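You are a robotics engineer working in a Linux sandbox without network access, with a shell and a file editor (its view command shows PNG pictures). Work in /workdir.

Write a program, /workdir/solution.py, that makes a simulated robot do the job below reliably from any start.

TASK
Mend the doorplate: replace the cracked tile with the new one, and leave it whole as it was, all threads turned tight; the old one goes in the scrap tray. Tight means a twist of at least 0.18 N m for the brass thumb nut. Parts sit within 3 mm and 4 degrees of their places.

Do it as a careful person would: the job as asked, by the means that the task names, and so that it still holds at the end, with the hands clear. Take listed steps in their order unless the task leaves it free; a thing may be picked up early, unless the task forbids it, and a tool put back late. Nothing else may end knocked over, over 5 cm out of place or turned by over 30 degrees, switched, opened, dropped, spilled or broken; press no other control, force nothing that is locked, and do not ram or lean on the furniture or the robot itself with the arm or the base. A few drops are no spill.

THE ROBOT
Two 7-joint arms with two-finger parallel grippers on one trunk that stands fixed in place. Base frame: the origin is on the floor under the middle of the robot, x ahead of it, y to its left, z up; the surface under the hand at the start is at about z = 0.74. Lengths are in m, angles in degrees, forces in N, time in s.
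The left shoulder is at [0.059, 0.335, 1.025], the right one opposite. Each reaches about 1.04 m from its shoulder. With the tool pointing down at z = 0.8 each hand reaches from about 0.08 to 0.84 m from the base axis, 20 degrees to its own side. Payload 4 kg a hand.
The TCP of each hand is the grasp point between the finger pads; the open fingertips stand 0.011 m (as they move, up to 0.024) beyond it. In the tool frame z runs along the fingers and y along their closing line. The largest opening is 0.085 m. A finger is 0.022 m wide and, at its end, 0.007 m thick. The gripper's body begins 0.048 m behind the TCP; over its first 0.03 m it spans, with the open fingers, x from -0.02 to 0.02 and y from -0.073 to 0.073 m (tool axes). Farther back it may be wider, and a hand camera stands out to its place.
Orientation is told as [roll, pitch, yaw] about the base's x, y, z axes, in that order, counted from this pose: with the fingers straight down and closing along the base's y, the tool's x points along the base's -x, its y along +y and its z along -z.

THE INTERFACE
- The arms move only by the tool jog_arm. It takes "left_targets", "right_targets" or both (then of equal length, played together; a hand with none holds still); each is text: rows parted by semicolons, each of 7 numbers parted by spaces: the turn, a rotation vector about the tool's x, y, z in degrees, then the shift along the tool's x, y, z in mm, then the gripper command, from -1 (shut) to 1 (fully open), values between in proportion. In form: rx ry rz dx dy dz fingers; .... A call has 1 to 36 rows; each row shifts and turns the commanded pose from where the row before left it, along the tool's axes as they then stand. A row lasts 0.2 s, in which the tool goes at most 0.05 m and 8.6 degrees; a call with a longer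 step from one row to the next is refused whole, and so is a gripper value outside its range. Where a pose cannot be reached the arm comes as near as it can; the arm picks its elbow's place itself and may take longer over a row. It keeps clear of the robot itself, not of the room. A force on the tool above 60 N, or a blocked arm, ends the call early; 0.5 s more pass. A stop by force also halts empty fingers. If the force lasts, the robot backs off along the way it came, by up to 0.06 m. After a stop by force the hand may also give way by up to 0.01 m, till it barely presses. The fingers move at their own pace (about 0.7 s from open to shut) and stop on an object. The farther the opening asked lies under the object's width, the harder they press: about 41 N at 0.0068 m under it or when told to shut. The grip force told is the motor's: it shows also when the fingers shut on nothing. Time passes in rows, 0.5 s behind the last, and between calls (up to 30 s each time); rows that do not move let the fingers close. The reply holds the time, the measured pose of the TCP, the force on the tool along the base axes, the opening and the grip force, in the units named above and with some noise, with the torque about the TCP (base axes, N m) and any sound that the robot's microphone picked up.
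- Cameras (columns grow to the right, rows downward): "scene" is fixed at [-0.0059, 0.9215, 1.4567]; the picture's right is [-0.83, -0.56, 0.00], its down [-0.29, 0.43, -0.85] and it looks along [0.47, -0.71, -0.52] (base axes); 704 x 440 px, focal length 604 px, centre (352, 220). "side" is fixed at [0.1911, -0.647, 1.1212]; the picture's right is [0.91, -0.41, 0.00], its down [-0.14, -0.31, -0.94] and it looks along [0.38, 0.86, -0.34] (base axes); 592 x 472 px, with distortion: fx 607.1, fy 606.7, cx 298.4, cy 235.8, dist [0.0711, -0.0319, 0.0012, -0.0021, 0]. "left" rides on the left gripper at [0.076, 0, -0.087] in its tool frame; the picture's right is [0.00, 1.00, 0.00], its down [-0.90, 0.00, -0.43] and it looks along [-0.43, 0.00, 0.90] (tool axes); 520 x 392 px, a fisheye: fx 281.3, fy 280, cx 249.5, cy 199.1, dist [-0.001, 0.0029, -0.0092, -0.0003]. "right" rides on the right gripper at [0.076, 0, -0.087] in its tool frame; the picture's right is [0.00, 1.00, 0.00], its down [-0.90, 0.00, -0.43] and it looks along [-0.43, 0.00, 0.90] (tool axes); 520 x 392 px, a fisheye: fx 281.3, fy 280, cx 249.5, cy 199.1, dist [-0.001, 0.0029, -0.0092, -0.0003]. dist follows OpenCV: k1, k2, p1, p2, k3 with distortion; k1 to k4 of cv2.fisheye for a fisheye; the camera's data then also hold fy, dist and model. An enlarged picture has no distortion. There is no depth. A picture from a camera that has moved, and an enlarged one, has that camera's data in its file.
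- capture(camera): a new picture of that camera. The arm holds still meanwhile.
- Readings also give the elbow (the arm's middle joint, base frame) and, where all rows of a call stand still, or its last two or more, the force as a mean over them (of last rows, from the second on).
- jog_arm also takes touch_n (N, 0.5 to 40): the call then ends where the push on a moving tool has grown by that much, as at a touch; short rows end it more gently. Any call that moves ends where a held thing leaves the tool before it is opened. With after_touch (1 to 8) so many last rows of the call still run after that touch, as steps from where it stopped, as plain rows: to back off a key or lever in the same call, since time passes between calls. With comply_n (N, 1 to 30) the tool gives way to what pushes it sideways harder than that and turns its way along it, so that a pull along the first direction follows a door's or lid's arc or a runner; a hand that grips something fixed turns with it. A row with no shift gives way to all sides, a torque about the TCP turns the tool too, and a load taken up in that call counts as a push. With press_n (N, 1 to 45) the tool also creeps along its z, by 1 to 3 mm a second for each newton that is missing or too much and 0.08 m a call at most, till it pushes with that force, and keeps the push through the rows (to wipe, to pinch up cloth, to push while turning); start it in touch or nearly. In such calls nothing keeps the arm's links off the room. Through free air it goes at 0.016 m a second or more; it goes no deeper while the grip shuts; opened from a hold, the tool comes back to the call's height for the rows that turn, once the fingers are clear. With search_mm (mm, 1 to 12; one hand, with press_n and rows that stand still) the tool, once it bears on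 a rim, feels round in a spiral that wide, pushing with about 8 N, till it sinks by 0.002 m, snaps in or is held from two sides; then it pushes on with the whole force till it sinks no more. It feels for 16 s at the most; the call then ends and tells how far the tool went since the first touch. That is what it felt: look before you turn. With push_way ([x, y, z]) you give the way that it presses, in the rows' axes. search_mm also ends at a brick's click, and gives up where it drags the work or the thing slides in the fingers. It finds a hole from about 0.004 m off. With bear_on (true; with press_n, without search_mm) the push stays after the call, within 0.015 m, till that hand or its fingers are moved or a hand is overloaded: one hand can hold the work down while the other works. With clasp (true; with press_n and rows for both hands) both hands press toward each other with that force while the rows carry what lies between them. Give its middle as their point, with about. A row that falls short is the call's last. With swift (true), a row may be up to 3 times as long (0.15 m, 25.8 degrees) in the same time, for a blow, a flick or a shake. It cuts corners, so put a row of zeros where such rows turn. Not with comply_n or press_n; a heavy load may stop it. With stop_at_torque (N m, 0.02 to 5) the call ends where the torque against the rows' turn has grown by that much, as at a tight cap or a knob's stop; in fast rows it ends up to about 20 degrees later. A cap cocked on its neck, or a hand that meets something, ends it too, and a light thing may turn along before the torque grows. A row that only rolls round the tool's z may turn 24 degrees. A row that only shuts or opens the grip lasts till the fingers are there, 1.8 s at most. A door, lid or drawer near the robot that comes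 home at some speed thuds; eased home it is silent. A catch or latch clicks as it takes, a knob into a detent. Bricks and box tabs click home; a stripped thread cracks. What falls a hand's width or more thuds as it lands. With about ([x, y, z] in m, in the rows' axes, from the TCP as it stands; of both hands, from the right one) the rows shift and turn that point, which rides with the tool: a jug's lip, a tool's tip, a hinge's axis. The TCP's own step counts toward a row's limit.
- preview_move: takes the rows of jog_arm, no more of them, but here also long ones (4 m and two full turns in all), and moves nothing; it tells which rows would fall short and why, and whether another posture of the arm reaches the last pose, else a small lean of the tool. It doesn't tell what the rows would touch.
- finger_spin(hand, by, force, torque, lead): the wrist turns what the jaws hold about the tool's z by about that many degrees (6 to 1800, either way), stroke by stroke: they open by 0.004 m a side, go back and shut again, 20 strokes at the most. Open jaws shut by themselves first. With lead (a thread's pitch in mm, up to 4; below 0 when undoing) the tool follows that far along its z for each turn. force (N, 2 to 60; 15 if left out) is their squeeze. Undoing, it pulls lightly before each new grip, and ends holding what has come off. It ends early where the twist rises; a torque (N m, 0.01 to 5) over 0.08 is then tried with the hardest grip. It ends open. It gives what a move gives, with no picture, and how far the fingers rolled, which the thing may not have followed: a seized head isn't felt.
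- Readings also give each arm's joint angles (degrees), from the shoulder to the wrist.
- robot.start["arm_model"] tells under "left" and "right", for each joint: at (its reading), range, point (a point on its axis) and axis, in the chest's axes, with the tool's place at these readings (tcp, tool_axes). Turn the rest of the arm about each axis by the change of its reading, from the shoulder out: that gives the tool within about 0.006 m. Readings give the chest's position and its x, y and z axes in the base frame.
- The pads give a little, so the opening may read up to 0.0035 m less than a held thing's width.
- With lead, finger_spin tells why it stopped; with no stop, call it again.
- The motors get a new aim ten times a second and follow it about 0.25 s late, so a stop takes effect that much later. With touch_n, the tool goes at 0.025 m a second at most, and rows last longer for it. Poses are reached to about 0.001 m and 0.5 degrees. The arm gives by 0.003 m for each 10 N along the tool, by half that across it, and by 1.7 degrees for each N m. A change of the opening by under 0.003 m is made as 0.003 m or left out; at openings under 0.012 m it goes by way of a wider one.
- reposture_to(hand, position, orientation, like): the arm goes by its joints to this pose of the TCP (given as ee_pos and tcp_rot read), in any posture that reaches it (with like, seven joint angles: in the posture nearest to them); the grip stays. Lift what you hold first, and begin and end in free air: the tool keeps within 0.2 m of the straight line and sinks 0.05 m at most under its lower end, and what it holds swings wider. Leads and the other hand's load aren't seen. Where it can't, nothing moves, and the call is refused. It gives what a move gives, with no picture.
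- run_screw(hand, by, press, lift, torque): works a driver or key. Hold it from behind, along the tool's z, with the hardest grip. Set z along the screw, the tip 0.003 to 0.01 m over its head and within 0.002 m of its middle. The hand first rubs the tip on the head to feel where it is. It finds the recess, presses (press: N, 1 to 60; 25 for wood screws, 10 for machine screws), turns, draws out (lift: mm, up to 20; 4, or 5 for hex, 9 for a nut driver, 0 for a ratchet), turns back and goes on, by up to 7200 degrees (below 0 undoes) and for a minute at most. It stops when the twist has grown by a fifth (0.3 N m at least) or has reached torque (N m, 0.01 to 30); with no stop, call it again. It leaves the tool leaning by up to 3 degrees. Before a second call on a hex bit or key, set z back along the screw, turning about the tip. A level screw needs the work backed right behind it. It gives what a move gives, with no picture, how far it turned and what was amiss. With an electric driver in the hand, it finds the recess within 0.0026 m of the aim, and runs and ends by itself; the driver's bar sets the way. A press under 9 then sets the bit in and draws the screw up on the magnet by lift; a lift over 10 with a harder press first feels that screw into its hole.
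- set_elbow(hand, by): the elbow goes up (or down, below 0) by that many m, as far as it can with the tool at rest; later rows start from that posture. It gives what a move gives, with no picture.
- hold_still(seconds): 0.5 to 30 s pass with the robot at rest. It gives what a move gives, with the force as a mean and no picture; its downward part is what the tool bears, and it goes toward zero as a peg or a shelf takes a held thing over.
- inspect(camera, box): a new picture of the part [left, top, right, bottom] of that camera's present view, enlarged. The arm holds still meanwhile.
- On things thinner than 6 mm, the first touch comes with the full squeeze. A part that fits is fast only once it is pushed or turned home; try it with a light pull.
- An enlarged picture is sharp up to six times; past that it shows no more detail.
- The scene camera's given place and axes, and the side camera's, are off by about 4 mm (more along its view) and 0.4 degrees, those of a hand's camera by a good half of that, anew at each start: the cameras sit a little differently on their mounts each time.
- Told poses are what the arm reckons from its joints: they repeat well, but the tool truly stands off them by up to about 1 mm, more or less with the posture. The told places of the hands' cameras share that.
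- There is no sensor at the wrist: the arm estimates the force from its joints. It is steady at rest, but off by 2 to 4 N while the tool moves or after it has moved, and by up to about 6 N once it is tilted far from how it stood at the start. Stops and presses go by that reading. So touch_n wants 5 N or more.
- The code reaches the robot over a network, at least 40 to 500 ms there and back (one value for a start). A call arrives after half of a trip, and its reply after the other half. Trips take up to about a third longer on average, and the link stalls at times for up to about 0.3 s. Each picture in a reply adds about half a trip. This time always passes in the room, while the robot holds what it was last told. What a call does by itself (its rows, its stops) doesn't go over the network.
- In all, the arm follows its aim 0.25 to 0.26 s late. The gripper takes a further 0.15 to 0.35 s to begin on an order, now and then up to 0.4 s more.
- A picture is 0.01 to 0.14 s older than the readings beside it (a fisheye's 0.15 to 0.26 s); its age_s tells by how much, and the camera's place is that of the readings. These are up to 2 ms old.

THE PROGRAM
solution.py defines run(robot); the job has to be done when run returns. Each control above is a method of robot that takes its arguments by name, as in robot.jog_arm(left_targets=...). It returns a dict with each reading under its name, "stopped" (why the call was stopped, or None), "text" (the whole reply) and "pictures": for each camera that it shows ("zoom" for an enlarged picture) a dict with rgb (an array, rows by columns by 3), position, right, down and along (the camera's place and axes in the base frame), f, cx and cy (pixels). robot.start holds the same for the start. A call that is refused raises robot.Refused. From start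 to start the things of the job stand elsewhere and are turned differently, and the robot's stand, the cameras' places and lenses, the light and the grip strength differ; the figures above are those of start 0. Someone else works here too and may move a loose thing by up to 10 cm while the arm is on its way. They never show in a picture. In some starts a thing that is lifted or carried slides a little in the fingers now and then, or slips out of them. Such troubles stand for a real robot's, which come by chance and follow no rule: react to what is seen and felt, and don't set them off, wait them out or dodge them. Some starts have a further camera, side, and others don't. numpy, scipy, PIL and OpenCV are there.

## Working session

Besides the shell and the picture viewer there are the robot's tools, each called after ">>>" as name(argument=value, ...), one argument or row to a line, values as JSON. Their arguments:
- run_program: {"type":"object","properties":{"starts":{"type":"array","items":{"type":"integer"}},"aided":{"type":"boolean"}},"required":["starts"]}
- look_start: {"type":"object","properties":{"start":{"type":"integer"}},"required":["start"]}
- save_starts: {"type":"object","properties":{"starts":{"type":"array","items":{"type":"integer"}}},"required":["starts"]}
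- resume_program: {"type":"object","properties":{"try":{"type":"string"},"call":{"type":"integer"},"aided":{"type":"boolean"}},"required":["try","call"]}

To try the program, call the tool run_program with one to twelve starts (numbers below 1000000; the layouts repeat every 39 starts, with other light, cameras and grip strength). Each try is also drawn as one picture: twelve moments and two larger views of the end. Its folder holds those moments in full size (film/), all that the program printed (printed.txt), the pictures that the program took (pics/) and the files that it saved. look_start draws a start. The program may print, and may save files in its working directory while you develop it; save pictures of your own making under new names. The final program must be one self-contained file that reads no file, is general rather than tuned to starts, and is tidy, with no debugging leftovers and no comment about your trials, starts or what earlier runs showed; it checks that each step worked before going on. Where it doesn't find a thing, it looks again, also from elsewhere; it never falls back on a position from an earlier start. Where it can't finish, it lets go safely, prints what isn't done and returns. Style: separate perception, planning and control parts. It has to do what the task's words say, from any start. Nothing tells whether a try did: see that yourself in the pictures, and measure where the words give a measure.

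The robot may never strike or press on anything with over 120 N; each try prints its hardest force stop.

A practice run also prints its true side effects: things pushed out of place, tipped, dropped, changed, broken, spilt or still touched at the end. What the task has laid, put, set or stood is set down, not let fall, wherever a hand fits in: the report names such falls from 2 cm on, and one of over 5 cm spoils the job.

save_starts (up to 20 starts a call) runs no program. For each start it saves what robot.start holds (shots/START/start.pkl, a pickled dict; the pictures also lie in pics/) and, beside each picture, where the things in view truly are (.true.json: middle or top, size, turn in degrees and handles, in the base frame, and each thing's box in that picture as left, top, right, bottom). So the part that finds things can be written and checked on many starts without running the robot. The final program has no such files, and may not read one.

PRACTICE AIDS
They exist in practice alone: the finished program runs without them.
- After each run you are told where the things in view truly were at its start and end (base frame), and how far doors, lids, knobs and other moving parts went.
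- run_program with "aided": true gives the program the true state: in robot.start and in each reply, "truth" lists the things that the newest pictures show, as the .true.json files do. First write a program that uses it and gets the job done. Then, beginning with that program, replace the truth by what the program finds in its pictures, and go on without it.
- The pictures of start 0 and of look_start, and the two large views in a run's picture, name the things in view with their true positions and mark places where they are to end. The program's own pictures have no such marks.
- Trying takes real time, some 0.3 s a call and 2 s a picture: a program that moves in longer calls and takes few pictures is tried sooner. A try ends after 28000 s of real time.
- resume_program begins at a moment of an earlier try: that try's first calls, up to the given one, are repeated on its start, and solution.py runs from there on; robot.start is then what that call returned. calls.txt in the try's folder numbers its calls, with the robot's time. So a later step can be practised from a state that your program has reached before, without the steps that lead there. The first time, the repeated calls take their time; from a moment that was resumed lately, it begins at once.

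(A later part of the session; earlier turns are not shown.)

```bash
cd /workdir && for s in 19 38; do echo ==== $s; cut -c1-200 runs/020_start$s/log.txt | sed -n '/doing up the left/,$p' | grep -v "^ *File\|^    [a-z~^]" | head -110; done
```

```text
==== 19
 655.9 c280 == doing up the left thumb nut [ 673.  -105.9  739.6] y-68.4 t[-0.  0.]
 655.9 c280   GRASP left thumb nut right steps 0 effort 0.0 awk 0.0 twist 12 w25 hand [554.1 -46.  769.7] y-137.5 t[-0.  0.]
 662.0 c283       fit left thumb nut 0.87 [553.6 -46.3 739.7] y-92.1 t[-0. -0.] d[-0.5 -0.2  0.1]
 662.0 c283   see left thumb nut mid [553.6 -46.3 747.2] low 739.7 up[ 0.  0. 10.] foot y-92.5 t[-0.  0.]   TRUTH brass t err [-0.4 -0.3  0.2] tilt 0
 668.0 c285   feel right short -0.3 xy[ 0.  -0.1] F[0.2 0.6 1. ] w34.9 j[ 24  53 -11  78  11  50   5]
 669.5 c286   shut left thumb nut w24.0 f24 [553.7 -46.3 769.8] y-137.4 t[-0.1 -0.1]
 676.6 c290       fit left thumb nut 0.88 [647.  -39.5 793.6] y-23.2 t[0.5 0.5] d[ 0.   0.5 -0.1]
 676.6 c290   hold [ -0.5   0.2 -30.1] y45.0 t[-0.4  0.5]
 676.6 c290       fit doorplate 0.74 [ 673.9 -106.   740.1] y-68.4 t[ 0. -0.] d[ 0.9 -0.1  0.5]
 676.6 c290       fit stud 0.72 [640.1 -20.5 740.1] y-23.4 t[-0. -0.] d[-0.3  0.9 -0. ]
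 682.7 c293   feel right short 5.8 xy[0.1 0. ] F[ 0.5 -1.2  1.7] w24.0 touch j[ 19  63 -26  51  25  70  71]
 688.4 c298       fit doorplate 0.76 [ 673.7 -105.7  740. ] y-68.5 t[ 0.  -0.1] d[-0.2  0.3  0.4]
 688.4 c298       fit doorplate 0.76 [ 673.7 -105.7  740. ] y-68.5 t[ 0.  -0.1] d[-0.2  0.3  0.4]
 690.7 c300       fit left thumb nut 1.00 [640.3 -20.3 778.4] y-23.5 t[ 0.1 -0.3] d[-0.1  0.7 -0.2]
 690.7 c300   see left thumb nut mid [640.3 -20.3 785.9] low 778.4 up[ 0.  0. 10.] foot y-23.5 t[-0.  0.]   TRUTH brass t err [ 0.3 -0.3 -0.1] tilt 0
 697.2 c302   feel right short -0.6 xy[-0.3 -0.2] F[ 0.3 -1.2  0.3] w35.2 j[ 19  63 -26  51  24  70  72]
 708.6 c306   turn -315 yaw -293 w24.0 z807.7 F[-3.9  0.   2.8] T-0.01 j7 -117
 724.2 c310   turn -315 yaw -293 w24.0 z807.0 F[0.5 0.4 2.9] T0.03 j7 -120
 739.2 c314   turn -315 yaw -293 w24.0 z805.7 F[-2.4 -0.4  3.1] T0.20 j7 -116
 754.9 c318   turn -315 yaw -293 w24.0 z805.5 F[-0.4 -1.8  3.6] T-0.05 j7 -119
 769.9 c322   turn -315 yaw -293 w24.0 z804.7 F[-1.2 -0.9  3.2] T-0.03 j7 -116
 786.0 c326   turn -315 yaw -293 w24.0 z803.6 F[-1.7 -1.1  3.8] T0.20 j7 -117
 799.1 c330   turn -195 yaw -173 w24.0 z803.0 F[-1.1  0.2  3.7] T-0.02 j7 1
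 807.6 c334   turn -15 yaw -8 w24.0 z802.3 F[-1.  -3.4  7.2] T0.10 j7 120
 809.0 c335   turn -15 yaw -23 w24.0 z802.2 F[ 0.2 -3.2  9. ] T0.18 j7 106
 810.2 c336   turn -5 yaw -28 w24.0 z802.2 F[-1.5 -1.3  8.4] T0.18 j7 101
 811.4 c337   turn -5 yaw -33 w24.0 z802.2 F[-1.5 -3.3  6.1] T0.11 j7 96
 812.8 c338   turn -15 yaw -48 w24.0 z802.1 F[-1.6 -3.2  7.2] T0.07 j7 82
 814.2 c339   turn -15 yaw -63 w24.0 z802.1 F[-1.9 -2.2  7.2] T0.10 j7 68
 815.5 c340   turn -15 yaw -78 w24.0 z802.0 F[-1.3 -2.4  6.7] T0.18 j7 54
 816.9 c341   turn -15 yaw -93 w24.3 z801.8 F[-1.6 -2.4  7.8] T0.37 j7 40
 818.0 c342   turn -5 yaw -98 w25.0 z801.5 F[-0.3 -2.4  7.6] T0.27 j7 35
 819.2 c343   turn -5 yaw -103 w25.3 z801.1 F[-0.1  0.1  5.2] T0.24 j7 30
 820.5 c344   turn -5 yaw -108 w25.6 z801.0 F[ 1.9 -1.   6.2] T0.34 j7 26
 821.6 c345   turn -5 yaw -113 w25.9 z800.6 F[ 2.6 -1.3  4.2] T0.35 j7 21
 822.8 c346   turn -5 yaw -118 w25.9 z800.4 F[ 2.3 -0.3  3. ] T0.28 j7 16
 823.9 c347   turn -5 yaw -123 w25.6 z800.1 F[2.3 0.  3.3] T0.19 j7 12
 825.3 c348   turn -15 yaw -138 w24.0 z799.3 F[ 2.4 -2.   3.5] T0.08 j7 -3
 826.6 c349   turn -15 yaw -153 w24.3 z799.2 F[1.2 1.7 5.3] T0.32 j7 -16
 828.1 c350   turn -15 yaw -168 w25.9 z798.0 F[-0.1  0.9  5. ] T0.24 j7 -30
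 829.4 c351   turn -15 yaw -183 w25.3 z797.1 F[-0.9  1.9  0.8] T0.09 j7 -44
 830.8 c352   turn -15 yaw -198 w24.0 z797.1 F[ 2.4 -0.9  0.4] T0.31 j7 -58
 832.2 c353   turn -15 yaw -213 w25.0 z796.9 F[ 1.2 -1.3 -0.1] T0.17 j7 -71
 833.6 c354   turn -15 yaw -228 w25.6 z796.8 F[ 3.3 -0.1 -0.2] T0.19 j7 -85
 834.9 c355   turn -15 yaw -243 w25.6 z796.8 F[ 1.6 -0.6 -0.7] T-0.02 j7 -98
 836.3 c356   turn -15 yaw -258 w24.0 z796.9 F[ 0.7 -1.3  0.8] T0.19 j7 -111
 837.7 c357   turn -15 yaw -273 w25.0 z796.8 F[-0.6 -0.2  0.4] T0.08 j7 -125
 839.1 c358   turn -15 yaw -288 w25.3 z797.0 F[ 0.6 -0.8  0.4] T-0.04 j7 -139
 840.5 c359   turn -15 yaw -303 w25.9 z796.9 F[-1.2 -0.6  0.9] T0.17 j7 -152
 841.7 c360   turn -5 yaw -308 w25.6 z796.8 F[ 1.2 -0.4  0.4] T0.14 j7 -157
 856.2 c366   turn -15 yaw -31 w25.9 z801.2 F[-0.2 -2.2  6.5] T0.25 j7 101
 857.5 c367   turn -15 yaw -46 w25.3 z800.3 F[-0.7 -3.   5.5] T-0.02 j7 87
 858.9 c368   turn -15 yaw -61 w24.0 z799.6 F[1.  0.  5.8] T0.36 j7 73
 860.1 c369   turn -5 yaw -66 w25.0 z799.3 F[ 0.3 -0.9  4.3] T0.40 j7 69
 861.3 c370   turn -5 yaw -71 w25.3 z798.8 F[ 0.3 -2.1  3.4] T0.35 j7 64
 862.5 c371   turn -5 yaw -76 w25.6 z798.5 F[-0.2 -1.4  2.2] T0.29 j7 59
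 863.6 c372   turn -5 yaw -81 w25.9 z798.4 F[-1.1 -1.7  4.1] T0.29 j7 54
 865.1 c373   turn -15 yaw -96 w25.3 z797.0 F[0.4 0.8 0.7] T0.08 j7 40
 867.2 c374   turn -15 yaw -111 w24.3 z797.0 F[ 1.7 -2.   2.1] T0.14 j7 26
 868.6 c375   turn -15 yaw -126 w25.3 z796.9 F[ 2.  -1.2 -0.2] T0.26 j7 13
 870.5 c376   turn -15 yaw -141 w25.9 z796.7 F[ 0.2 -0.4  0.1] T-0.03 j7 -1
 871.8 c377   turn -15 yaw -156 w25.3 z796.9 F[ 0.9 -1.2  1.7] T0.06 j7 -15
 873.7 c378   turn -15 yaw -171 w24.0 z796.9 F[-0.8 -0.3  0.6] T0.17 j7 -29
 875.1 c379   turn -15 yaw -186 w25.3 z797.0 F[ 1.5 -1.4  0.3] T0.35 j7 -42
 876.3 c380   turn -5 yaw -191 w25.6 z797.0 F[ 0.8 -1.2  0.8] T0.16 j7 -47
 878.0 c381   turn -5 yaw -196 w25.6 z797.0 F[1.3 0.2 1.5] T0.18 j7 -51
 879.4 c382   turn -15 yaw -211 w25.6 z797.0 F[-0.6 -1.2  5.7] T0.23 j7 -65
 881.4 c383   turn -15 yaw -226 w24.0 z797.1 F[ 1.4 -0.8  6.1] T0.13 j7 -78
 882.7 c384   turn -15 yaw -241 w25.0 z797.1 F[-0.4 -1.2  1.2] T0.11 j7 -91
 884.6 c385   turn -15 yaw -256 w25.9 z797.0 F[ 0.4 -1.  -0.4] T0.20 j7 -105
 885.9 c386   turn -15 yaw -271 w25.3 z797.1 F[ 0.  -1.3  4.3] T-0.04 j7 -119
 887.8 c387   turn -15 yaw -286 w24.0 z797.0 F[ 0.7 -1.7 -0.1] T0.12 j7 -132
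 889.2 c388   turn -15 yaw -301 w25.0 z797.0 F[1.9 0.  1. ] T0.21 j7 -146
 890.6 c389   turn -15 yaw -316 w19.5 z797.6 F[1.9 0.9 2.4] T0.14 j7 -159
 891.9 c390    stopped: stopped in row 2 (right hand): the held thing left the tool; the commanded pose is now the measured one
 893.4 c391 BLOCKED the right hand was stopped: stopped in row 2 (right hand): the held thing left the tool; the commanded pose is now the measured one ('j[  33   61   13   52  -12   68 -173]', '[640.
 893.4 c391 Traceback (most recent call last):
         ~~~~^^
<run_path>.Blocked: the right hand was stopped: stopped in row 2 (right hand): the held thing left the tool; the commanded pose is now the measured one

 910.4 c396   rest right j[  6  -5   7 121   1  64   0]
 914.1 c399   rest left j[ -6  -4  -4 121   0  64   2]
 914.1 c399 end
==== 38
 499.1 c234 == doing up the left thumb nut [524.7 -37.  740. ] y-51.7 t[-0.  0.]
 499.1 c234   GRASP left thumb nut right steps 0 effort 0.0 awk 0.0 twist 17 w25 hand [539.1 106.9 770.2] y-120.7 t[-0.  0.]
 504.4 c237       fit left thumb nut 0.93 [538.7 106.7 740.2] y-75.1 t[-0.  0.] d[-0.4 -0.2  0.1]
 504.4 c237   see left thumb nut mid [538.7 106.7 747.7] low 740.2 up[ 0.  0. 10.] foot y-75.7 t[-0.  0.]   TRUTH brass t err [ 0.7 -0.3  0.7] tilt 0
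 509.6 c239   feel right short -1.0 xy[-0.1  0.1] F[ 0.3 -0.3  2.2] w34.7 j[ 38  62 -11  56  11  63  11]
 514.6 c244       fit left thumb nut 0.00 [538.7 106.8 740.2] y-75.7 t[-0. -0.] d[-0.   0.1 -0. ]
 514.6 c244       fit left thumb nut 0.00 [538.8 106.6 740.2] y-75.7 t[-0. -0.] d[-0.   0.3 -0. ]
 514.6 c244     MEASURE FAILED left thumb nut
 520.2 c247       match left thumb nut r0.20 0.56[450.7  18.7] 0.50[482.7  42.7] 0.47[672.7 215.7]
 520.2 c247       match left thumb nut r0.20 0.58[452.7  26.7] 0.52[481.7  47.7] 0.49[630.7 282.7]
 520.2 c247       match left thumb nut r0.20 0.58[454.7  34.7] 0.51[480.7  53.7] 0.49[618.7 271.7]
 522.0 c249       fit left thumb nut 0.19 [455.2  37.  773. ] y-0.0 t[-0. -0.] d[ 0.5  2.3 -0.1]
 522.0 c249       fit left thumb nut 0.45 [447.6  45.2 785.4] y9.6 t[57.9 45.5] d[-0.1  1.2  0. ]
 522.0 c249       fit left thumb nut 0.44 [447.6  45.  785.2] y-20.4 t[57.9 45.5] d[-0.1  1.  -0.3]
 522.0 c249       fit left thumb nut 0.49 [458.4  35.3 789.3] y8.4 t[-81.2 -64.5] d[-0.4  1.6  3.7]
 522.0 c249       fit left thumb nut 0.44 [459.2  35.1 786.9] y-22.0 t[-81.9 -63.7] d[-0.7  2.9  1.3]
 522.0 c249       fit left thumb nut 0.31 [458.8  33.6 785.5] y7.9 t[-70.9 -55.5] d[ 0.4 -0.5 -0. ]
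 522.0 c249     MEASURE FAILED left thumb nut
 524.2 c251       fit left thumb nut 0.16 [453.2  28.8 756. ] y-0.0 t[-0.  0.] d[0.4 2.1 0. ]
 524.2 c251       fit left thumb nut 0.51 [447.7  39.1 769.2] y8.1 t[58.  45.4] d[0.1 1.6 0.5]
 524.2 c251       fit left thumb nut 0.51 [447.7  39.1 769.1] y-21.7 t[58.  45.4] d[0.1 2.  0.5]
 524.2 c251       fit left thumb nut 0.48 [455.9  26.3 770.6] y8.3 t[-81.2 -64.6] d[-0.7  1.1  2. ]
 524.2 c251       fit left thumb nut 0.48 [455.9  26.3 770.6] y-21.7 t[-81.2 -64.6] d[-0.7  1.1  2.1]
 524.2 c251       fit left thumb nut 0.32 [447.1  37.4 768.5] y-21.4 t[70.6 55.9] d[-0.3 -0.7 -0. ]
 524.2 c251     MEASURE FAILED left thumb nut
 526.4 c253       fit left thumb nut 0.09 [450.6  20.9 740. ] y0.0 t[0. 0.] d[-0.2  2.2 -0. ]
 526.4 c253       fit left thumb nut 0.49 [445.   29.7 749.9] y8.3 t[57.9 45.4] d[ 0.   0.2 -2.6]
 526.4 c253       fit left thumb nut 0.48 [453.9  18.7 754.5] y8.0 t[-81.6 -64.1] d[-0.8  1.3  2. ]
 526.4 c253       fit left thumb nut 0.48 [453.9  18.7 754.6] y-22.1 t[-81.6 -64.1] d[-0.8  1.3  2. ]
 526.4 c253       fit left thumb nut 0.29 [445.1  29.7 752.5] y8.4 t[70.7 55.7] d[ 0.3 -0.5 -0. ]
 526.4 c253     MEASURE FAILED left thumb nut
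 528.6 c255       fit left thumb nut 0.18 [481.2  50.7 756. ] y0.0 t[-0. -0.] d[-0.5  3.  -0. ]
 528.6 c255       fit left thumb nut 0.50 [473.8  58.8 767.4] y8.1 t[57.9 45.4] d[-0.3  0.7 -1.1]
 528.6 c255       fit left thumb nut 0.50 [473.8  58.8 767.2] y-20.7 t[57.9 45.4] d[ 0.9  1.6 -1.3]
 528.6 c255       fit left thumb nut 0.50 [479.7  47.3 769.5] y8.2 t[-58.   73.4] d[0.1 0.4 0.9]
 528.6 c255       fit left thumb nut 0.50 [479.7  47.3 769.5] y-21.8 t[-58.   73.3] d[0.2 0.5 0.9]
 528.6 c255       fit left thumb nut 0.47 [482.7  47.1 770. ] y8.7 t[-81.6 -64.2] d[-0.7  0.9  1.5]
 528.6 c255       fit left thumb nut 0.47 [482.7  47.1 770.1] y-21.4 t[-81.5 -64.2] d[-0.7  0.8  1.6]
 528.6 c255       fit left thumb nut 0.51 [491.3  56.6 768.1] y8.0 t[ 51.5 -65.8] d[ 0.1  0.3 -0.4]
 528.6 c255       fit left thumb nut 0.42 [491.2  56.2 768.5] y8.2 t[ 55.7 -70.7] d[-0.2 -0.2  0. ]
 528.6 c255     MEASURE FAILED left thumb nut
 534.8 c258       match left thumb nut r0.20 0.86[594.7  48.7] 0.54[468.7  40.7] 0.35[554.7 -70.3]
 534.8 c258       match left thumb nut r0.20 0.78[594.7  55.7] 0.52[478.7  47.7] 0.37[557.7 -53.3]
 534.8 c258       match left thumb nut r0.20 0.52[594.7  63.7] 0.49[487.7  55.7] 0.48[597.7 -84.3]
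 536.5 c260       fit left thumb nut 0.83 [594.2  47.1 740. ] y-0.2 t[0. 0.] d[-0.6 -1.6 -0.1]
 536.5 c260       fit left thumb nut 0.83 [594.1  47.3 740.2] y-0.0 t[0.3 0.4] d[0.3 0.6 0.1]
 536.5 c260       fit left thumb nut 0.83 [594.1  47.3 740.3] y-0.0 t[0.3 0.4] d[-0.7 -1.4  0.2]
 536.5 c260       fit left thumb nut 0.88 [593.8  48.9 742.9] y21.9 t[1.5 1.6] d[ 5.   1.5 -4.2]
 536.5 c260       fit left thumb nut 0.84 [594.2  35.8 746.5] y-7.6 t[-53.1  -0.3] d[ 1.5 -5.  -0.7]
 536.5 c260       fit left thumb nut 0.45 [594.5  57.9 756.3] y-3.5 t[97.8 -3.1] d[0.1 1.2 3.6]
 536.5 c260       fit left thumb nut 0.48 [587.5  55.2 754.3] y12.5 t[78.  68.9] d[-0.5 -0.6  1.8]
 536.5 c260       fit left thumb nut 0.48 [585.   53.1 753.7] y1.3 t[49.  86.5] d[ 0.1 -0.6  1.2]
 536.5 c260       fit left thumb nut 0.46 [587.1  43.5 752.4] y10.9 t[-47.1  50.2] d[ 1.3  1.4 -0.1]
 536.5 c260       fit left thumb nut 0.50 [590.8  38.7 749.2] y10.0 t[-69.8  24.4] d[ 0.7 -0.5 -3.4]
 536.5 c260       fit left thumb nut 0.46 [595.   39.3 753.7] y5.1 t[-86.5  -7.7] d[0.3 1.  1.1]
 536.5 c260       fit left thumb nut 0.45 [598.3  40.  752.3] y-5.3 t[-73.6 -34.2] d[ 0.5 -1.3 -0.3]
 536.5 c260       fit left thumb nut 0.43 [602.9  55.8 753.5] y7.8 t[ 54.5 -70.3] d[0.2 1.  1. ]
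 536.5 c260       fit left thumb nut 0.65 [594.2  49.1 759.1] y-3.4 t[170.   -3.2] d[0.  4.1 4. ]
 536.5 c260       fit left thumb nut 0.87 [594.2  47.1 739.9] y22.5 t[0. 0.] d[ 0.2 -0.3 -0.1]
 536.5 c260   see left thumb nut mid [594.2  47.1 747.5] low 740.0 up[ 0.  0. 10.] foot y-75.7 t[-0.  0.]   TRUTH brass t err [0.2 0.1 0.5] tilt 0
 536.5 c260   RECOVERED from: the fingers did not get hold of the left thumb nut
 536.5 c260   GRASP left thumb nut right steps 0 effort 0.0 awk 0.0 twist 21 w25 hand [594.2  47.1 770.1] y-165.7 t[-0.  0.]
 542.6 c265       fit left thumb nut 0.71 [593.6  47.2 740.2] y-76.9 t[0. 0.] d[-0.6  0.1  0.2]
 542.6 c265       fit left thumb nut 0.79 [598.3  48.4 747.6] y-0.9 t[ 1.1 -4.8] d[5.2 1.3 7.6]
 542.6 c265       fit left thumb nut 0.79 [598.5  48.3 747.8] y-75.3 t[ 1. -5.] d[4.3 1.3 7.8]
 542.6 c265       fit left thumb nut 0.56 [585.5  45.1 754.4] y10.3 t[-14.1  55.6] d[-1.7 -1.3  7.1]
 542.6 c265       fit left thumb nut 0.56 [596.3  44.7 755.1] y-42.9 t[-19.2  23.7] d[3.6 3.9 7.5]
 542.6 c265       fit left thumb nut 0.41 [596.6  60.2 754.7] y-1.6 t[86.7 -3. ] d[1.9 0.1 2.2]
 542.6 c265       fit left thumb nut 0.51 [585.   49.6 748.9] y15.8 t[16.8 68. ] d[ 0.1 -1.6 -3.6]
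 542.6 c265       fit left thumb nut 0.55 [584.4  46.7 749.4] y1.5 t[-3.6 75.6] d[-0.1 -0.2 -3.2]
 542.6 c265       fit left thumb nut 0.48 [584.5  43.3 748.3] y-7.8 t[-28.2  71.8] d[-1.1  0.3 -4.3]
 542.6 c265       fit left thumb nut 0.52 [586.5  40.5 748. ] y-17.1 t[-48.7  52.4] d[-1.4  1.1 -4.5]
 542.6 c265       fit left thumb nut 0.49 [604.9  44.3 754.3] y12.6 t[-29.1 -97.4] d[-0.3  1.3  1.8]
 542.6 c265       fit left thumb nut 0.50 [606.2  47.1 754.6] y-2.9 t[ -3.1 -95.3] d[ 0.3 -0.4  2. ]
 542.6 c265       fit left thumb nut 0.52 [606.3  50.6 757.3] y-15.1 t[ 26.2 -96.5] d[ 1.1 -0.9  4.6]
 542.6 c265       fit left thumb nut 0.49 [599.2  55.  753.8] y-6.7 t[ 90.8 -65.3] d[-1.4 -1.9  1.3]
 542.6 c265       fit left thumb nut 0.63 [595.2  47.6 758.8] y-153.5 t[  41.9 -164.7] d[3.9 1.  3.7]
 542.6 c265       fit left thumb nut 0.71 [593.6  47.2 740.2] y0.5 t[0. 0.] d[-0.7 -0.2  0.2]
 542.6 c265   see left thumb nut mid [597.7  48.2 755.1] low 746.5 up[-0.8 -0.2 10. ] foot y-75.7 t[ 1.1 -4.8]   TRUTH brass t err [3.7 1.2 8.1] tilt 0
 542.6 c265   GRASP left thumb nut right steps 0 effort 0.0 awk 0.0 twist 21 w25 hand [595.8  47.8 777.6] y-165.7 t[ 1.1 -4.8]
 546.2 c268       fit left thumb nut 0.69 [597.5  48.1 747.8] y-73.2 t[ 1.4 -4.8] d[-0.8 -0.3  0.2]
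 546.2 c268       fit left thumb nut 0.71 [598.   48.3 749.5] y0.0 t[ 1.4 -4.1] d[2.6 0.9 1.8]
 546.2 c268       fit left thumb nut 0.70 [598.   48.3 749.3] y-75.7 t[ 1.4 -4.5] d[-0.3 -0.1  1.7]
 546.2 c268       fit left thumb nut 0.60 [595.3  50.3 755.4] y12.8 t[ 6.3 21. ] d[4.1 4.1 0.7]
 546.2 c268       fit left thumb nut 0.58 [596.1  43.8 757.1] y-33.6 t[-21.2  19.5] d[0.2 2.5 0.9]
 546.2 c268       fit left thumb nut 0.43 [585.9  50.6 751.9] y10.4 t[24.1 68. ] d[-2.1 -1.9 -8. ]
 546.2 c268       fit left thumb nut 0.53 [585.5  46.6 751.5] y4.6 t[-5.8 69.2] d[-1.6 -0.9 -8.4]
 546.2 c268       fit left thumb nut 0.47 [586.4  43.6 751.7] y-5.1 t[-27.6  64.1] d[-1.8  0.1 -8.2]
 546.2 c268       fit left thumb nut 0.47 [588.9  40.1 751.8] y-10.1 t[-53.9  45.1] d[-2.7  0.5 -8.1]
 546.2 c268       fit left thumb nut 0.47 [606.2  48.6 759.1] y6.3 t[  10.9 -103. ] d[-1.6 -0.3 -0.6]
 546.2 c268       fit left thumb nut 0.44 [605.2  51.8 759.7] y-6.2 t[ 43.1 -97.5] d[-1.1 -0.2 -0.4]
 546.2 c268       fit left thumb nut 0.41 [600.8  57.  757.9] y4.4 t[ 83.4 -42.2] d[-1.2 -0.2 -2. ]
 546.2 c268       fit left thumb nut 0.66 [595.   47.4 759.3] y-155.0 t[  38.4 -166.1] d[ 0.1 -0.  -3.3]
 546.2 c268       fit left thumb nut 0.64 [596.2  47.7 747.5] y-4.5 t[ 0. -0.] d[-0.6 -0.2 -0.1]
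 546.2 c268   see left thumb nut mid [596.9  47.9 755.3] low 746.7 up[-0.8 -0.2 10. ] foot y-75.7 t[ 1.4 -4.8]   TRUTH brass t err [2.9 0.9 8.3] tilt 0
 552.0 c270   feel right short -0.3 xy[0.6 0.4] F[ 0.1 -1.   1.1] w34.7 j[ 35  59  -2  62   4  56 -24]
 557.1 c275       fit left thumb nut 0.76 [597.9  48.3 747.9] y-75.1 t[ 1.4 -4.7] d[0.4 0.2 0.1]
 557.1 c275       fit left thumb nut 0.73 [597.8  48.4 748.1] y0.0 t[ 1.6 -3.9] d[1.3 0.3 0.3]
 557.1 c275       fit left thumb nut 0.77 [598.4  48.3 749. ] y-75.7 t[ 1.2 -5.1] d[0.9 0.2 1.2]
 557.1 c275       fit left thumb nut 0.58 [596.2  51.7 756.3] y45.9 t[11. 21.] d[ 1.3 -1.7  1.2]
 557.1 c275       fit left thumb nut 0.59 [595.   50.4 755.5] y15.4 t[ 5.8 24.5] d[2.9 4.4 0.6]
 557.1 c275       fit left thumb nut 0.60 [596.3  44.1 756.4] y-40.2 t[-20.7  20.2] d[ 0.4  1.4 -0.5]
 557.1 c275       fit left thumb nut 0.45 [586.5  49.  752.5] y19.3 t[ 9.7 68.1] d[-1.7 -2.6 -7.6]
 557.1 c275       fit left thumb nut 0.51 [585.7  46.8 751.5] y3.9 t[-5.4 70.8] d[-2.  -0.9 -8.6]
 557.1 c275       fit left thumb nut 0.50 [586.4  43.7 751.8] y-10.0 t[-27.3  66.4] d[-2.2 -0.3 -8.4]
 557.1 c275       fit left thumb nut 0.46 [588.8  41.1 752.8] y-14.5 t[-47.6  50.6] d[-2.4  0.6 -7.4]
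 557.1 c275       fit left thumb nut 0.41 [594.4  37.6 751.4] y-0.0 t[-72.9   5.2] d[-3.  -0.7 -8.9]
 557.1 c275       fit left thumb nut 0.50 [606.6  45.4 763.5] y11.6 t[ -34.6 -104.6] d[-1.   1.5  3.3]
 557.1 c275       fit left thumb nut 0.47 [606.5  49.  759.6] y7.1 t[  13.4 -104.1] d[-1.6 -0.3 -0.3]
 557.1 c275       fit left thumb nut 0.50 [605.4  52.  760.9] y-6.3 t[  44.5 -101. ] d[-1.7 -0.6  0.9]
```

```bash
cd /workdir && grep -v "      fit\|      match\|^ *File\|^    [a-z~^]" runs/020_start38/log.txt | cut -c1-200 | sed -n '/^ 557.1/,$p' | head -120; echo; grep -v "      fit\|      match\|^ *File\|^    [a-z~^]" runs/020_start1/log.txt | cut -c1-200 | sed -n '/fitting the new/,$p' | head -20
```

```text
 557.1 c275   see left thumb nut mid [597.3  48.1 755.4] low 746.8 up[-0.8 -0.2 10. ] foot y-75.7 t[ 1.4 -4.7]   TRUTH brass t err [3.3 1.1 8.4] tilt 0
 557.1 c275   RECOVERED from: the fingers did not get hold of the left thumb nut
 557.1 c275   GRASP left thumb nut right steps 0 effort 0.0 awk 0.0 twist 24 w25 hand [595.4  47.5 777.9] y-120.7 t[ 1.4 -4.7]
 561.5 c278   see left thumb nut mid [594.2  47.5 748.8] low 741.3 up[ 0.  0. 10.] foot y-75.6 t[-0.  0.]   TRUTH brass t err [0.2 0.5 1.8] tilt 0
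 569.6 c282   feel right short 0.4 xy[0.3 0.4] F[0.4 0.  1.7] w34.7 j[ 30  63 -14  54  14  64  17]
 571.0 c283   shut left thumb nut w25.5 f33 [594.3  48.  771.6] y-120.8 t[-0.3 -0.2]
 577.5 c287   hold [  0.5   0.6 -31. ] y45.0 t[-0.6  0.8]
 582.6 c290   feel right short 5.8 xy[0.4 0.5] F[ 0.7 -0.2  2.4] w25.2 touch j[ 26  50 -29  83  28  54  65]
 588.9 c297   see left thumb nut mid [470.1  34.3 786.3] low 778.8 up[ 0.  0. 10.] foot y-6.6 t[-0.  0.]   TRUTH brass t err [1.1 0.3 0.3] tilt 0
 594.7 c299   feel right short 0.0 xy[-0.8 -0.6] F[ 0.6 -1.4  1.2] w35.4 j[ 25  50 -30  82  28  55  66]
 607.8 c305   turn -315 yaw -299 w24.1 z807.3 F[-1.2 -3.2  3.1] T-0.09 j7 -125
 623.2 c309   turn -315 yaw -299 w24.1 z807.0 F[-1.  -1.7  4.3] T-0.04 j7 -123
 637.4 c313   turn -315 yaw -299 w24.1 z805.7 F[-0.6 -3.3  2.7] T0.10 j7 -119
 651.5 c317   turn -315 yaw -299 w24.1 z804.7 F[-0.4 -1.8  3. ] T0.09 j7 -123
 665.3 c321   turn -315 yaw -299 w24.1 z804.2 F[-0.1 -2.9  1.4] T-0.02 j7 -119
 679.1 c325   turn -315 yaw -299 w24.1 z803.4 F[ 0.4 -0.8  3.7] T0.04 j7 -123
 691.4 c329   turn -195 yaw -179 w24.1 z802.9 F[-1.1 -3.5  2.4] T0.05 j7 -5
 699.0 c333   turn -15 yaw -14 w24.1 z803.1 F[-2.3 -4.2 11.8] T0.01 j7 91
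 700.1 c334   turn -15 yaw -29 w24.1 z803.1 F[-1.6 -4.7 10. ] T0.00 j7 78
 701.3 c335   turn -15 yaw -44 w24.1 z802.9 F[-1.9 -3.2  9.3] T0.07 j7 65
 702.4 c336   turn -15 yaw -59 w24.1 z802.9 F[-0.5 -3.2  9.9] T-0.04 j7 52
 703.6 c337   turn -15 yaw -74 w24.1 z802.8 F[ 0.1 -3.5  9. ] T-0.05 j7 39
 704.7 c338   turn -15 yaw -89 w24.1 z802.8 F[-1.5 -4.1  9.4] T0.00 j7 26
 706.0 c339   turn -15 yaw -104 w24.1 z802.7 F[-2.5 -5.1 10.2] T0.22 j7 14
 706.9 c340   turn -5 yaw -109 w24.5 z802.6 F[-1.9 -3.9  9.4] T0.32 j7 10
 707.8 c341   turn -5 yaw -114 w24.8 z802.2 F[-1.6 -3.1 10.4] T0.35 j7 6
 714.8 c348   see left thumb nut mid [469.6  34.1 780.5] low 773.0 up[ 0.  0. 10.] foot y-52.3 t[-0.  0.]   TRUTH brass t err [0.6 0.1 0.5] tilt 0
 714.8 c348 == doing up the right thumb nut [525.6 -36.8 740. ] y-52.3 t[-0.  0.]
 714.8 c348   GRASP right thumb nut right steps 0 effort 0.0 awk 0.0 twist 9 w25 hand [ 491.8 -146.   770.2] y-165.1 t[-0.  0.]
 718.8 c351   see right thumb nut mid [ 491.4 -145.9  747.8] low 740.3 up[ 0.  0. 10.] foot y-120.1 t[-0.  0.]   TRUTH brass t err [0.4 0.1 0.8] tilt 0
 724.7 c353   feel right short -0.0 xy[-1.1  0.7] F[ 0.5 -1.2  1.9] w34.7 j[ 15  44 -12 101  14  36 -21]
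 726.8 c354   shut right thumb nut w24.1 f22 [ 490.5 -145.2  770.4] y-165.1 t[ 0.  -0.1]
 733.8 c358   hold [ -0.7   0.5 -30.3] y45.0 t[-0.1  0. ]
 738.8 c361   feel right short 5.6 xy[-0.1 -0.2] F[-0.2 -0.7  1.7] w24.1 touch j[ 25  48   4  79  -4  53 -72]
 745.1 c368   see right thumb nut mid [ 579.7 -110.1  786.7] low 779.2 up[ 0.  0. 10.] foot y172.4 t[-0.  0.]   TRUTH brass t err [-0.3  0.9  0.7] tilt 0
 750.6 c370   feel right short -0.1 xy[-0.1 -0.4] F[-0.1 -1.2  0.9] w35.4 j[ 25  48   4  79  -4  53 -73]
 763.1 c374   turn -315 yaw -322 w24.1 z807.3 F[-0.8 -2.1  3.7] T0.10 j7 -132
 777.2 c378   turn -315 yaw -322 w24.1 z806.8 F[-1.5 -2.8  3.2] T0.02 j7 -125
 792.2 c382   turn -315 yaw -322 w24.1 z806.2 F[-0.1 -0.8  2.5] T0.00 j7 -130
 806.3 c386   turn -315 yaw -322 w24.1 z805.4 F[-1.6  0.2  4. ] T0.06 j7 -130
 821.0 c390   turn -315 yaw -322 w24.1 z803.9 F[-1.1 -3.6  3.8] T0.15 j7 -130
 835.2 c394   turn -315 yaw -322 w24.1 z803.6 F[-2.1 -1.7  2.9] T-0.04 j7 -130
 847.5 c398   turn -195 yaw -202 w24.1 z802.7 F[-1.9 -1.8  4.3] T0.03 j7 -10
 856.0 c402   turn -15 yaw 8 w24.1 z803.1 F[-1.5 -3.3 10.9] T0.03 j7 129
 857.2 c403   turn -15 yaw -7 w24.1 z803.1 F[-2.1 -3.2 10.9] T0.03 j7 116
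 858.3 c404   turn -15 yaw -22 w24.1 z803.0 F[-2.8 -4.2 11.1] T0.12 j7 102
 859.5 c405   turn -15 yaw -37 w24.1 z803.0 F[-2.9 -3.8  9.4] T-0.01 j7 88
 860.6 c406   turn -15 yaw -52 w24.1 z802.9 F[-2.6 -4.1  9.8] T0.13 j7 75
 861.8 c407   turn -15 yaw -67 w24.1 z802.8 F[-2.7 -2.8  9.8] T0.21 j7 62
 862.7 c408   turn -5 yaw -72 w24.1 z802.7 F[-2.8 -3.   9.7] T0.30 j7 58
 863.6 c409   turn -5 yaw -77 w24.5 z802.4 F[-1.5 -2.5  8.6] T0.31 j7 54
 864.6 c410   turn -5 yaw -82 w25.2 z801.7 F[-1.8 -2.5  8.6] T0.20 j7 49
 865.5 c411   turn -5 yaw -87 w25.5 z801.1 F[-1.1 -2.9  6.9] T0.20 j7 45
 867.0 c412   turn -5 yaw -92 w25.8 z800.6 F[-0.4 -3.2  6. ] T0.13 j7 40
 867.9 c413   turn -5 yaw -97 w25.8 z800.3 F[-0.6 -1.9  5.4] T0.21 j7 36
 869.1 c414   turn -15 yaw -112 w25.2 z799.7 F[-1.4 -0.4  4. ] T-0.02 j7 22
 871.1 c415   turn -15 yaw -127 w24.5 z799.4 F[-1.2 -1.6  4.7] T0.32 j7 10
 872.0 c416   turn -5 yaw -132 w24.8 z799.0 F[-0.1 -1.3  4.6] T0.29 j7 6
 873.0 c417   turn -5 yaw -137 w25.2 z798.5 F[ 0.9 -2.4  3.8] T0.32 j7 2
 873.9 c418   turn -5 yaw -142 w25.5 z798.0 F[ 0.3 -1.1  3.1] T0.22 j7 -2
 875.5 c419   turn -5 yaw -147 w25.8 z797.6 F[-0.2 -0.9  1.2] T0.34 j7 -6
 876.4 c420   turn -5 yaw -152 w25.8 z797.3 F[-0.2 -1.2  1.5] T0.23 j7 -10
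 877.4 c421   turn -5 yaw -157 w25.5 z797.3 F[-0.5 -2.1  1.6] T0.12 j7 -15
 879.1 c422   turn -15 yaw -172 w24.1 z797.4 F[-0.2 -1.8  0.2] T0.09 j7 -28
 880.2 c423   turn -15 yaw -187 w24.8 z797.3 F[ 0.4 -1.7  0.8] T0.28 j7 -40
 881.1 c424   turn -5 yaw -192 w25.2 z797.3 F[-2.6 -3.   8.1] T0.29 j7 -44
 882.1 c425   turn -5 yaw -197 w25.5 z797.3 F[-0.2 -1.7  1. ] T0.19 j7 -48
 883.0 c426   turn -5 yaw -202 w25.5 z797.3 F[-1.4 -4.   6.9] T0.11 j7 -52
 884.7 c427   turn -15 yaw -217 w25.2 z797.3 F[-0.2 -1.9  0.8] T0.05 j7 -65
 886.4 c428   turn -15 yaw -232 w24.1 z797.4 F[-0.8 -0.5  1.2] T0.09 j7 -77
 887.5 c429   turn -15 yaw -247 w24.5 z797.6 F[-0.8 -1.4  1.4] T0.16 j7 -89
 888.7 c430   turn -15 yaw -262 w24.8 z797.6 F[-1.2 -2.2  2.1] T0.14 j7 -101
 889.8 c431   turn -15 yaw -277 w25.5 z797.5 F[-0.4 -1.6  0.2] T0.10 j7 -114
 891.5 c432   turn -15 yaw -292 w25.5 z797.5 F[0.2 0.4 0. ] T-0.08 j7 -126
 893.2 c433   turn -15 yaw -307 w24.5 z797.7 F[-0.2 -3.1  0.6] T-0.07 j7 -139
 894.5 c434   turn -15 yaw -322 w24.8 z797.6 F[-1.4 -2.5  0. ] T0.36 j7 -151
 895.5 c435   turn -5 yaw -327 w25.2 z797.5 F[-1.3 -0.8  0.6] T0.23 j7 -154
 896.5 c436   turn -5 yaw -332 w25.2 z797.5 F[-0.3 -2.3  0.3] T0.28 j7 -159
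 897.4 c437   turn -5 yaw -337 w25.2 z797.4 F[-0.6 -1.2  1.6] T0.24 j7 -163
 898.4 c438   turn -5 yaw -342 w25.5 z797.2 F[ 0.  -1.2  0.8] T0.32 j7 -167
 899.9 c439   turn -5 yaw -347 w25.8 z797.2 F[-0.7 -1.3  1.4] T0.15 j7 -169
 900.8 c440   turn -5 yaw -352 w25.8 z797.2 F[-0.5 -0.6  0.8] T0.24 j7 -171
 915.3 c446   turn -15 yaw -30 w25.8 z801.4 F[-0.6 -2.8  7.7] T0.37 j7 97
 916.2 c447   turn -5 yaw -35 w25.8 z801.0 F[-0.4 -2.4  7.4] T0.21 j7 93
 917.2 c448   turn -5 yaw -40 w25.8 z800.4 F[-0.6 -1.5  7.7] T0.25 j7 89
 918.4 c449   turn -15 yaw -55 w24.5 z799.9 F[-0.3 -2.   3.3] T-0.01 j7 75
 920.2 c450   turn -15 yaw -70 w25.5 z799.0 F[ 1.3 -1.1  3.9] T0.26 j7 63
 921.4 c451   turn -15 yaw -85 w25.5 z797.7 F[ 0.7 -0.5  3.2] T0.22 j7 50
 923.2 c452   turn -15 yaw -100 w24.5 z797.5 F[-1.  -2.8  4.8] T-0.01 j7 36
 924.3 c453   turn -15 yaw -115 w24.1 z797.5 F[ 0.3 -1.9  1.6] T0.16 j7 24
 925.5 c454   turn -15 yaw -130 w24.8 z797.5 F[-0.1 -1.3  0.5] T0.15 j7 11
 926.6 c455   turn -15 yaw -145 w25.2 z797.6 F[ 0.6 -1.2  0.3] T0.04 j7 -1
 928.2 c456   turn -15 yaw -160 w25.8 z797.6 F[-0.8  0.5  2.4] T-0.02 j7 -13
 929.5 c457   turn -15 yaw -175 w24.5 z797.5 F[-0.1 -1.8  0.8] T-0.12 j7 -26
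 930.6 c458   turn -15 yaw -190 w24.8 z797.5 F[0.1 0.  0.6] T0.35 j7 -38
 931.6 c459   turn -5 yaw -195 w25.2 z797.3 F[-0.5 -0.6  0.5] T0.37 j7 -42
 932.5 c460   turn -5 yaw -200 w25.5 z797.4 F[-1.5 -1.1  2.1] T0.21 j7 -47
 933.4 c461   turn -5 yaw -205 w25.5 z797.3 F[ 0.7 -2.1  0. ] T0.36 j7 -51
 935.0 c462   turn -5 yaw -210 w25.8 z797.2 F[ 0.6 -2.7  0.2] T0.22 j7 -55
 935.9 c463   turn -5 yaw -215 w25.5 z797.3 F[ 0.  -2.2  2.1] T0.13 j7 -59
 937.6 c464   turn -15 yaw -230 w24.5 z797.4 F[-2.4 -3.   1.4] T-0.04 j7 -72
 938.8 c465   turn -15 yaw -245 w25.2 z797.4 F[-2.7 -1.8  0.7] T0.26 j7 -84
 940.4 c466   turn -15 yaw -260 w25.8 z797.4 F[-0.2 -1.8  0. ] T0.07 j7 -96
 942.3 c467   turn -15 yaw -275 w24.5 z797.7 F[-1.5 -2.2 -0.2] T0.02 j7 -109
 943.5 c468   turn -15 yaw -290 w24.8 z797.4 F[-1.8 -2.6  0.6] T0.20 j7 -120
 945.3 c469   turn -15 yaw -305 w20.7 z797.8 F[-3.1 -2.   1.7] T0.10 j7 -133
 946.7 c470    stopped: stopped in row 2 (right hand): the held thing left the tool; the commanded pose is now the measured one
 948.0 c471 BLOCKED the right hand was stopped: stopped in row 2 (right hand): the held thing left the tool; the commanded pose is now the measured one ('j[  37   51   26   80  -24   55 -145]', '[ 579
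 948.0 c471 Traceback (most recent call last):
         ~~~~^^
<run_path>.Blocked: the right hand was stopped: stopped in row 2 (right hand): the held thing left the tool; the commanded pose is now the measured one

 964.8 c476   rest right j[  4  -5   5 121   0  63   1]
 967.6 c479   rest left j[ -2  -4   0 121   0  64   2]
 967.6 c479 end

 485.8 c230 == fitting the new tile [ 639.1 -137.6  739.7] y-25.6 t[-0.  0.]
 485.8 c230   GRASP new tile right steps 1 effort 13.0 awk 2.4 twist 38 w50 hand [ 925.  -133.5  767.3] y155.2 t[-25.8 -54.7]
 493.1 c233   rest left j[ -1  -4   1 121   0  64   2]
 501.9 c239   see new tile mid [ 934.3 -143.   752.8] low 746.3 up[ 0.  0. 10.] foot y155.2 t[-0.  0.]   TRUTH new til err [ 0.3 -1.  -1.2] tilt 0
 514.2 c247   feel right short 0.1 xy[-0.5  0.3] F[-0.9 -2.2 -0.7] w60.1 j[ 33  83  24  38  49  36 -96]
 515.5 c248   shut new tile w50.0 f27 [ 922.2 -137.2  769. ] y155.5 t[-24.8 -54.4]
 517.8 c249   parking mid [ 746.8 -315.3  746.2] low 739.7 up[ 0.  0. 10.] foot y155.5 t[-0.  0.] hand [ 735.2 -310.   762.3] y155.5 t[-24.9 -54.6]
 528.3 c254   feel right short 4.9 xy[-0.2  0.1] F[-0.4 -3.  -0.4] w50.0 touch j[  59   93   76  105   36  -27 -124]
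 533.2 c259   see new tile mid [ 746.4 -315.3  746.2] low 739.7 up[ 0.  0. 10.] foot y155.4 t[-0.  0.]   TRUTH new til err [-0.6 -0.3  0.2] tilt 0
 533.2 c259   GRASP new tile right steps 0 effort 0.0 awk 0.4 twist 26 w50 hand [ 746.4 -315.3  766.8] y155.4 t[-0.  0.]
 537.9 c261 REFUSED reposture_to {'hand': 'right', 'position': [0.309, -0.335, 0.9949999999999999], 'orientation': [0, 0, 180], 'like': [0, -4, 0, 120, 0, 64, 0]} it found no way there; nothing moved
 537.9 c261 Traceback (most recent call last):
         ~~~~^^
                   ~~~~~~~~~~~~~~~~~~~~~~~^^^^^^^^^^^^^^^^^^^^^^^^^^^^^^^^^^^^^^^^^^^^^^^^^^^^^^^^^^^^^^^^^^
                                           like=USUAL_POSTURE)
                                           ^^^^^^^^^^^^^^^^^^^
               ~~~~~~~~~~~~~~~^^^^^
           ~~~~~~~~~~~~^^
Refused: it found no way there; nothing moved
```

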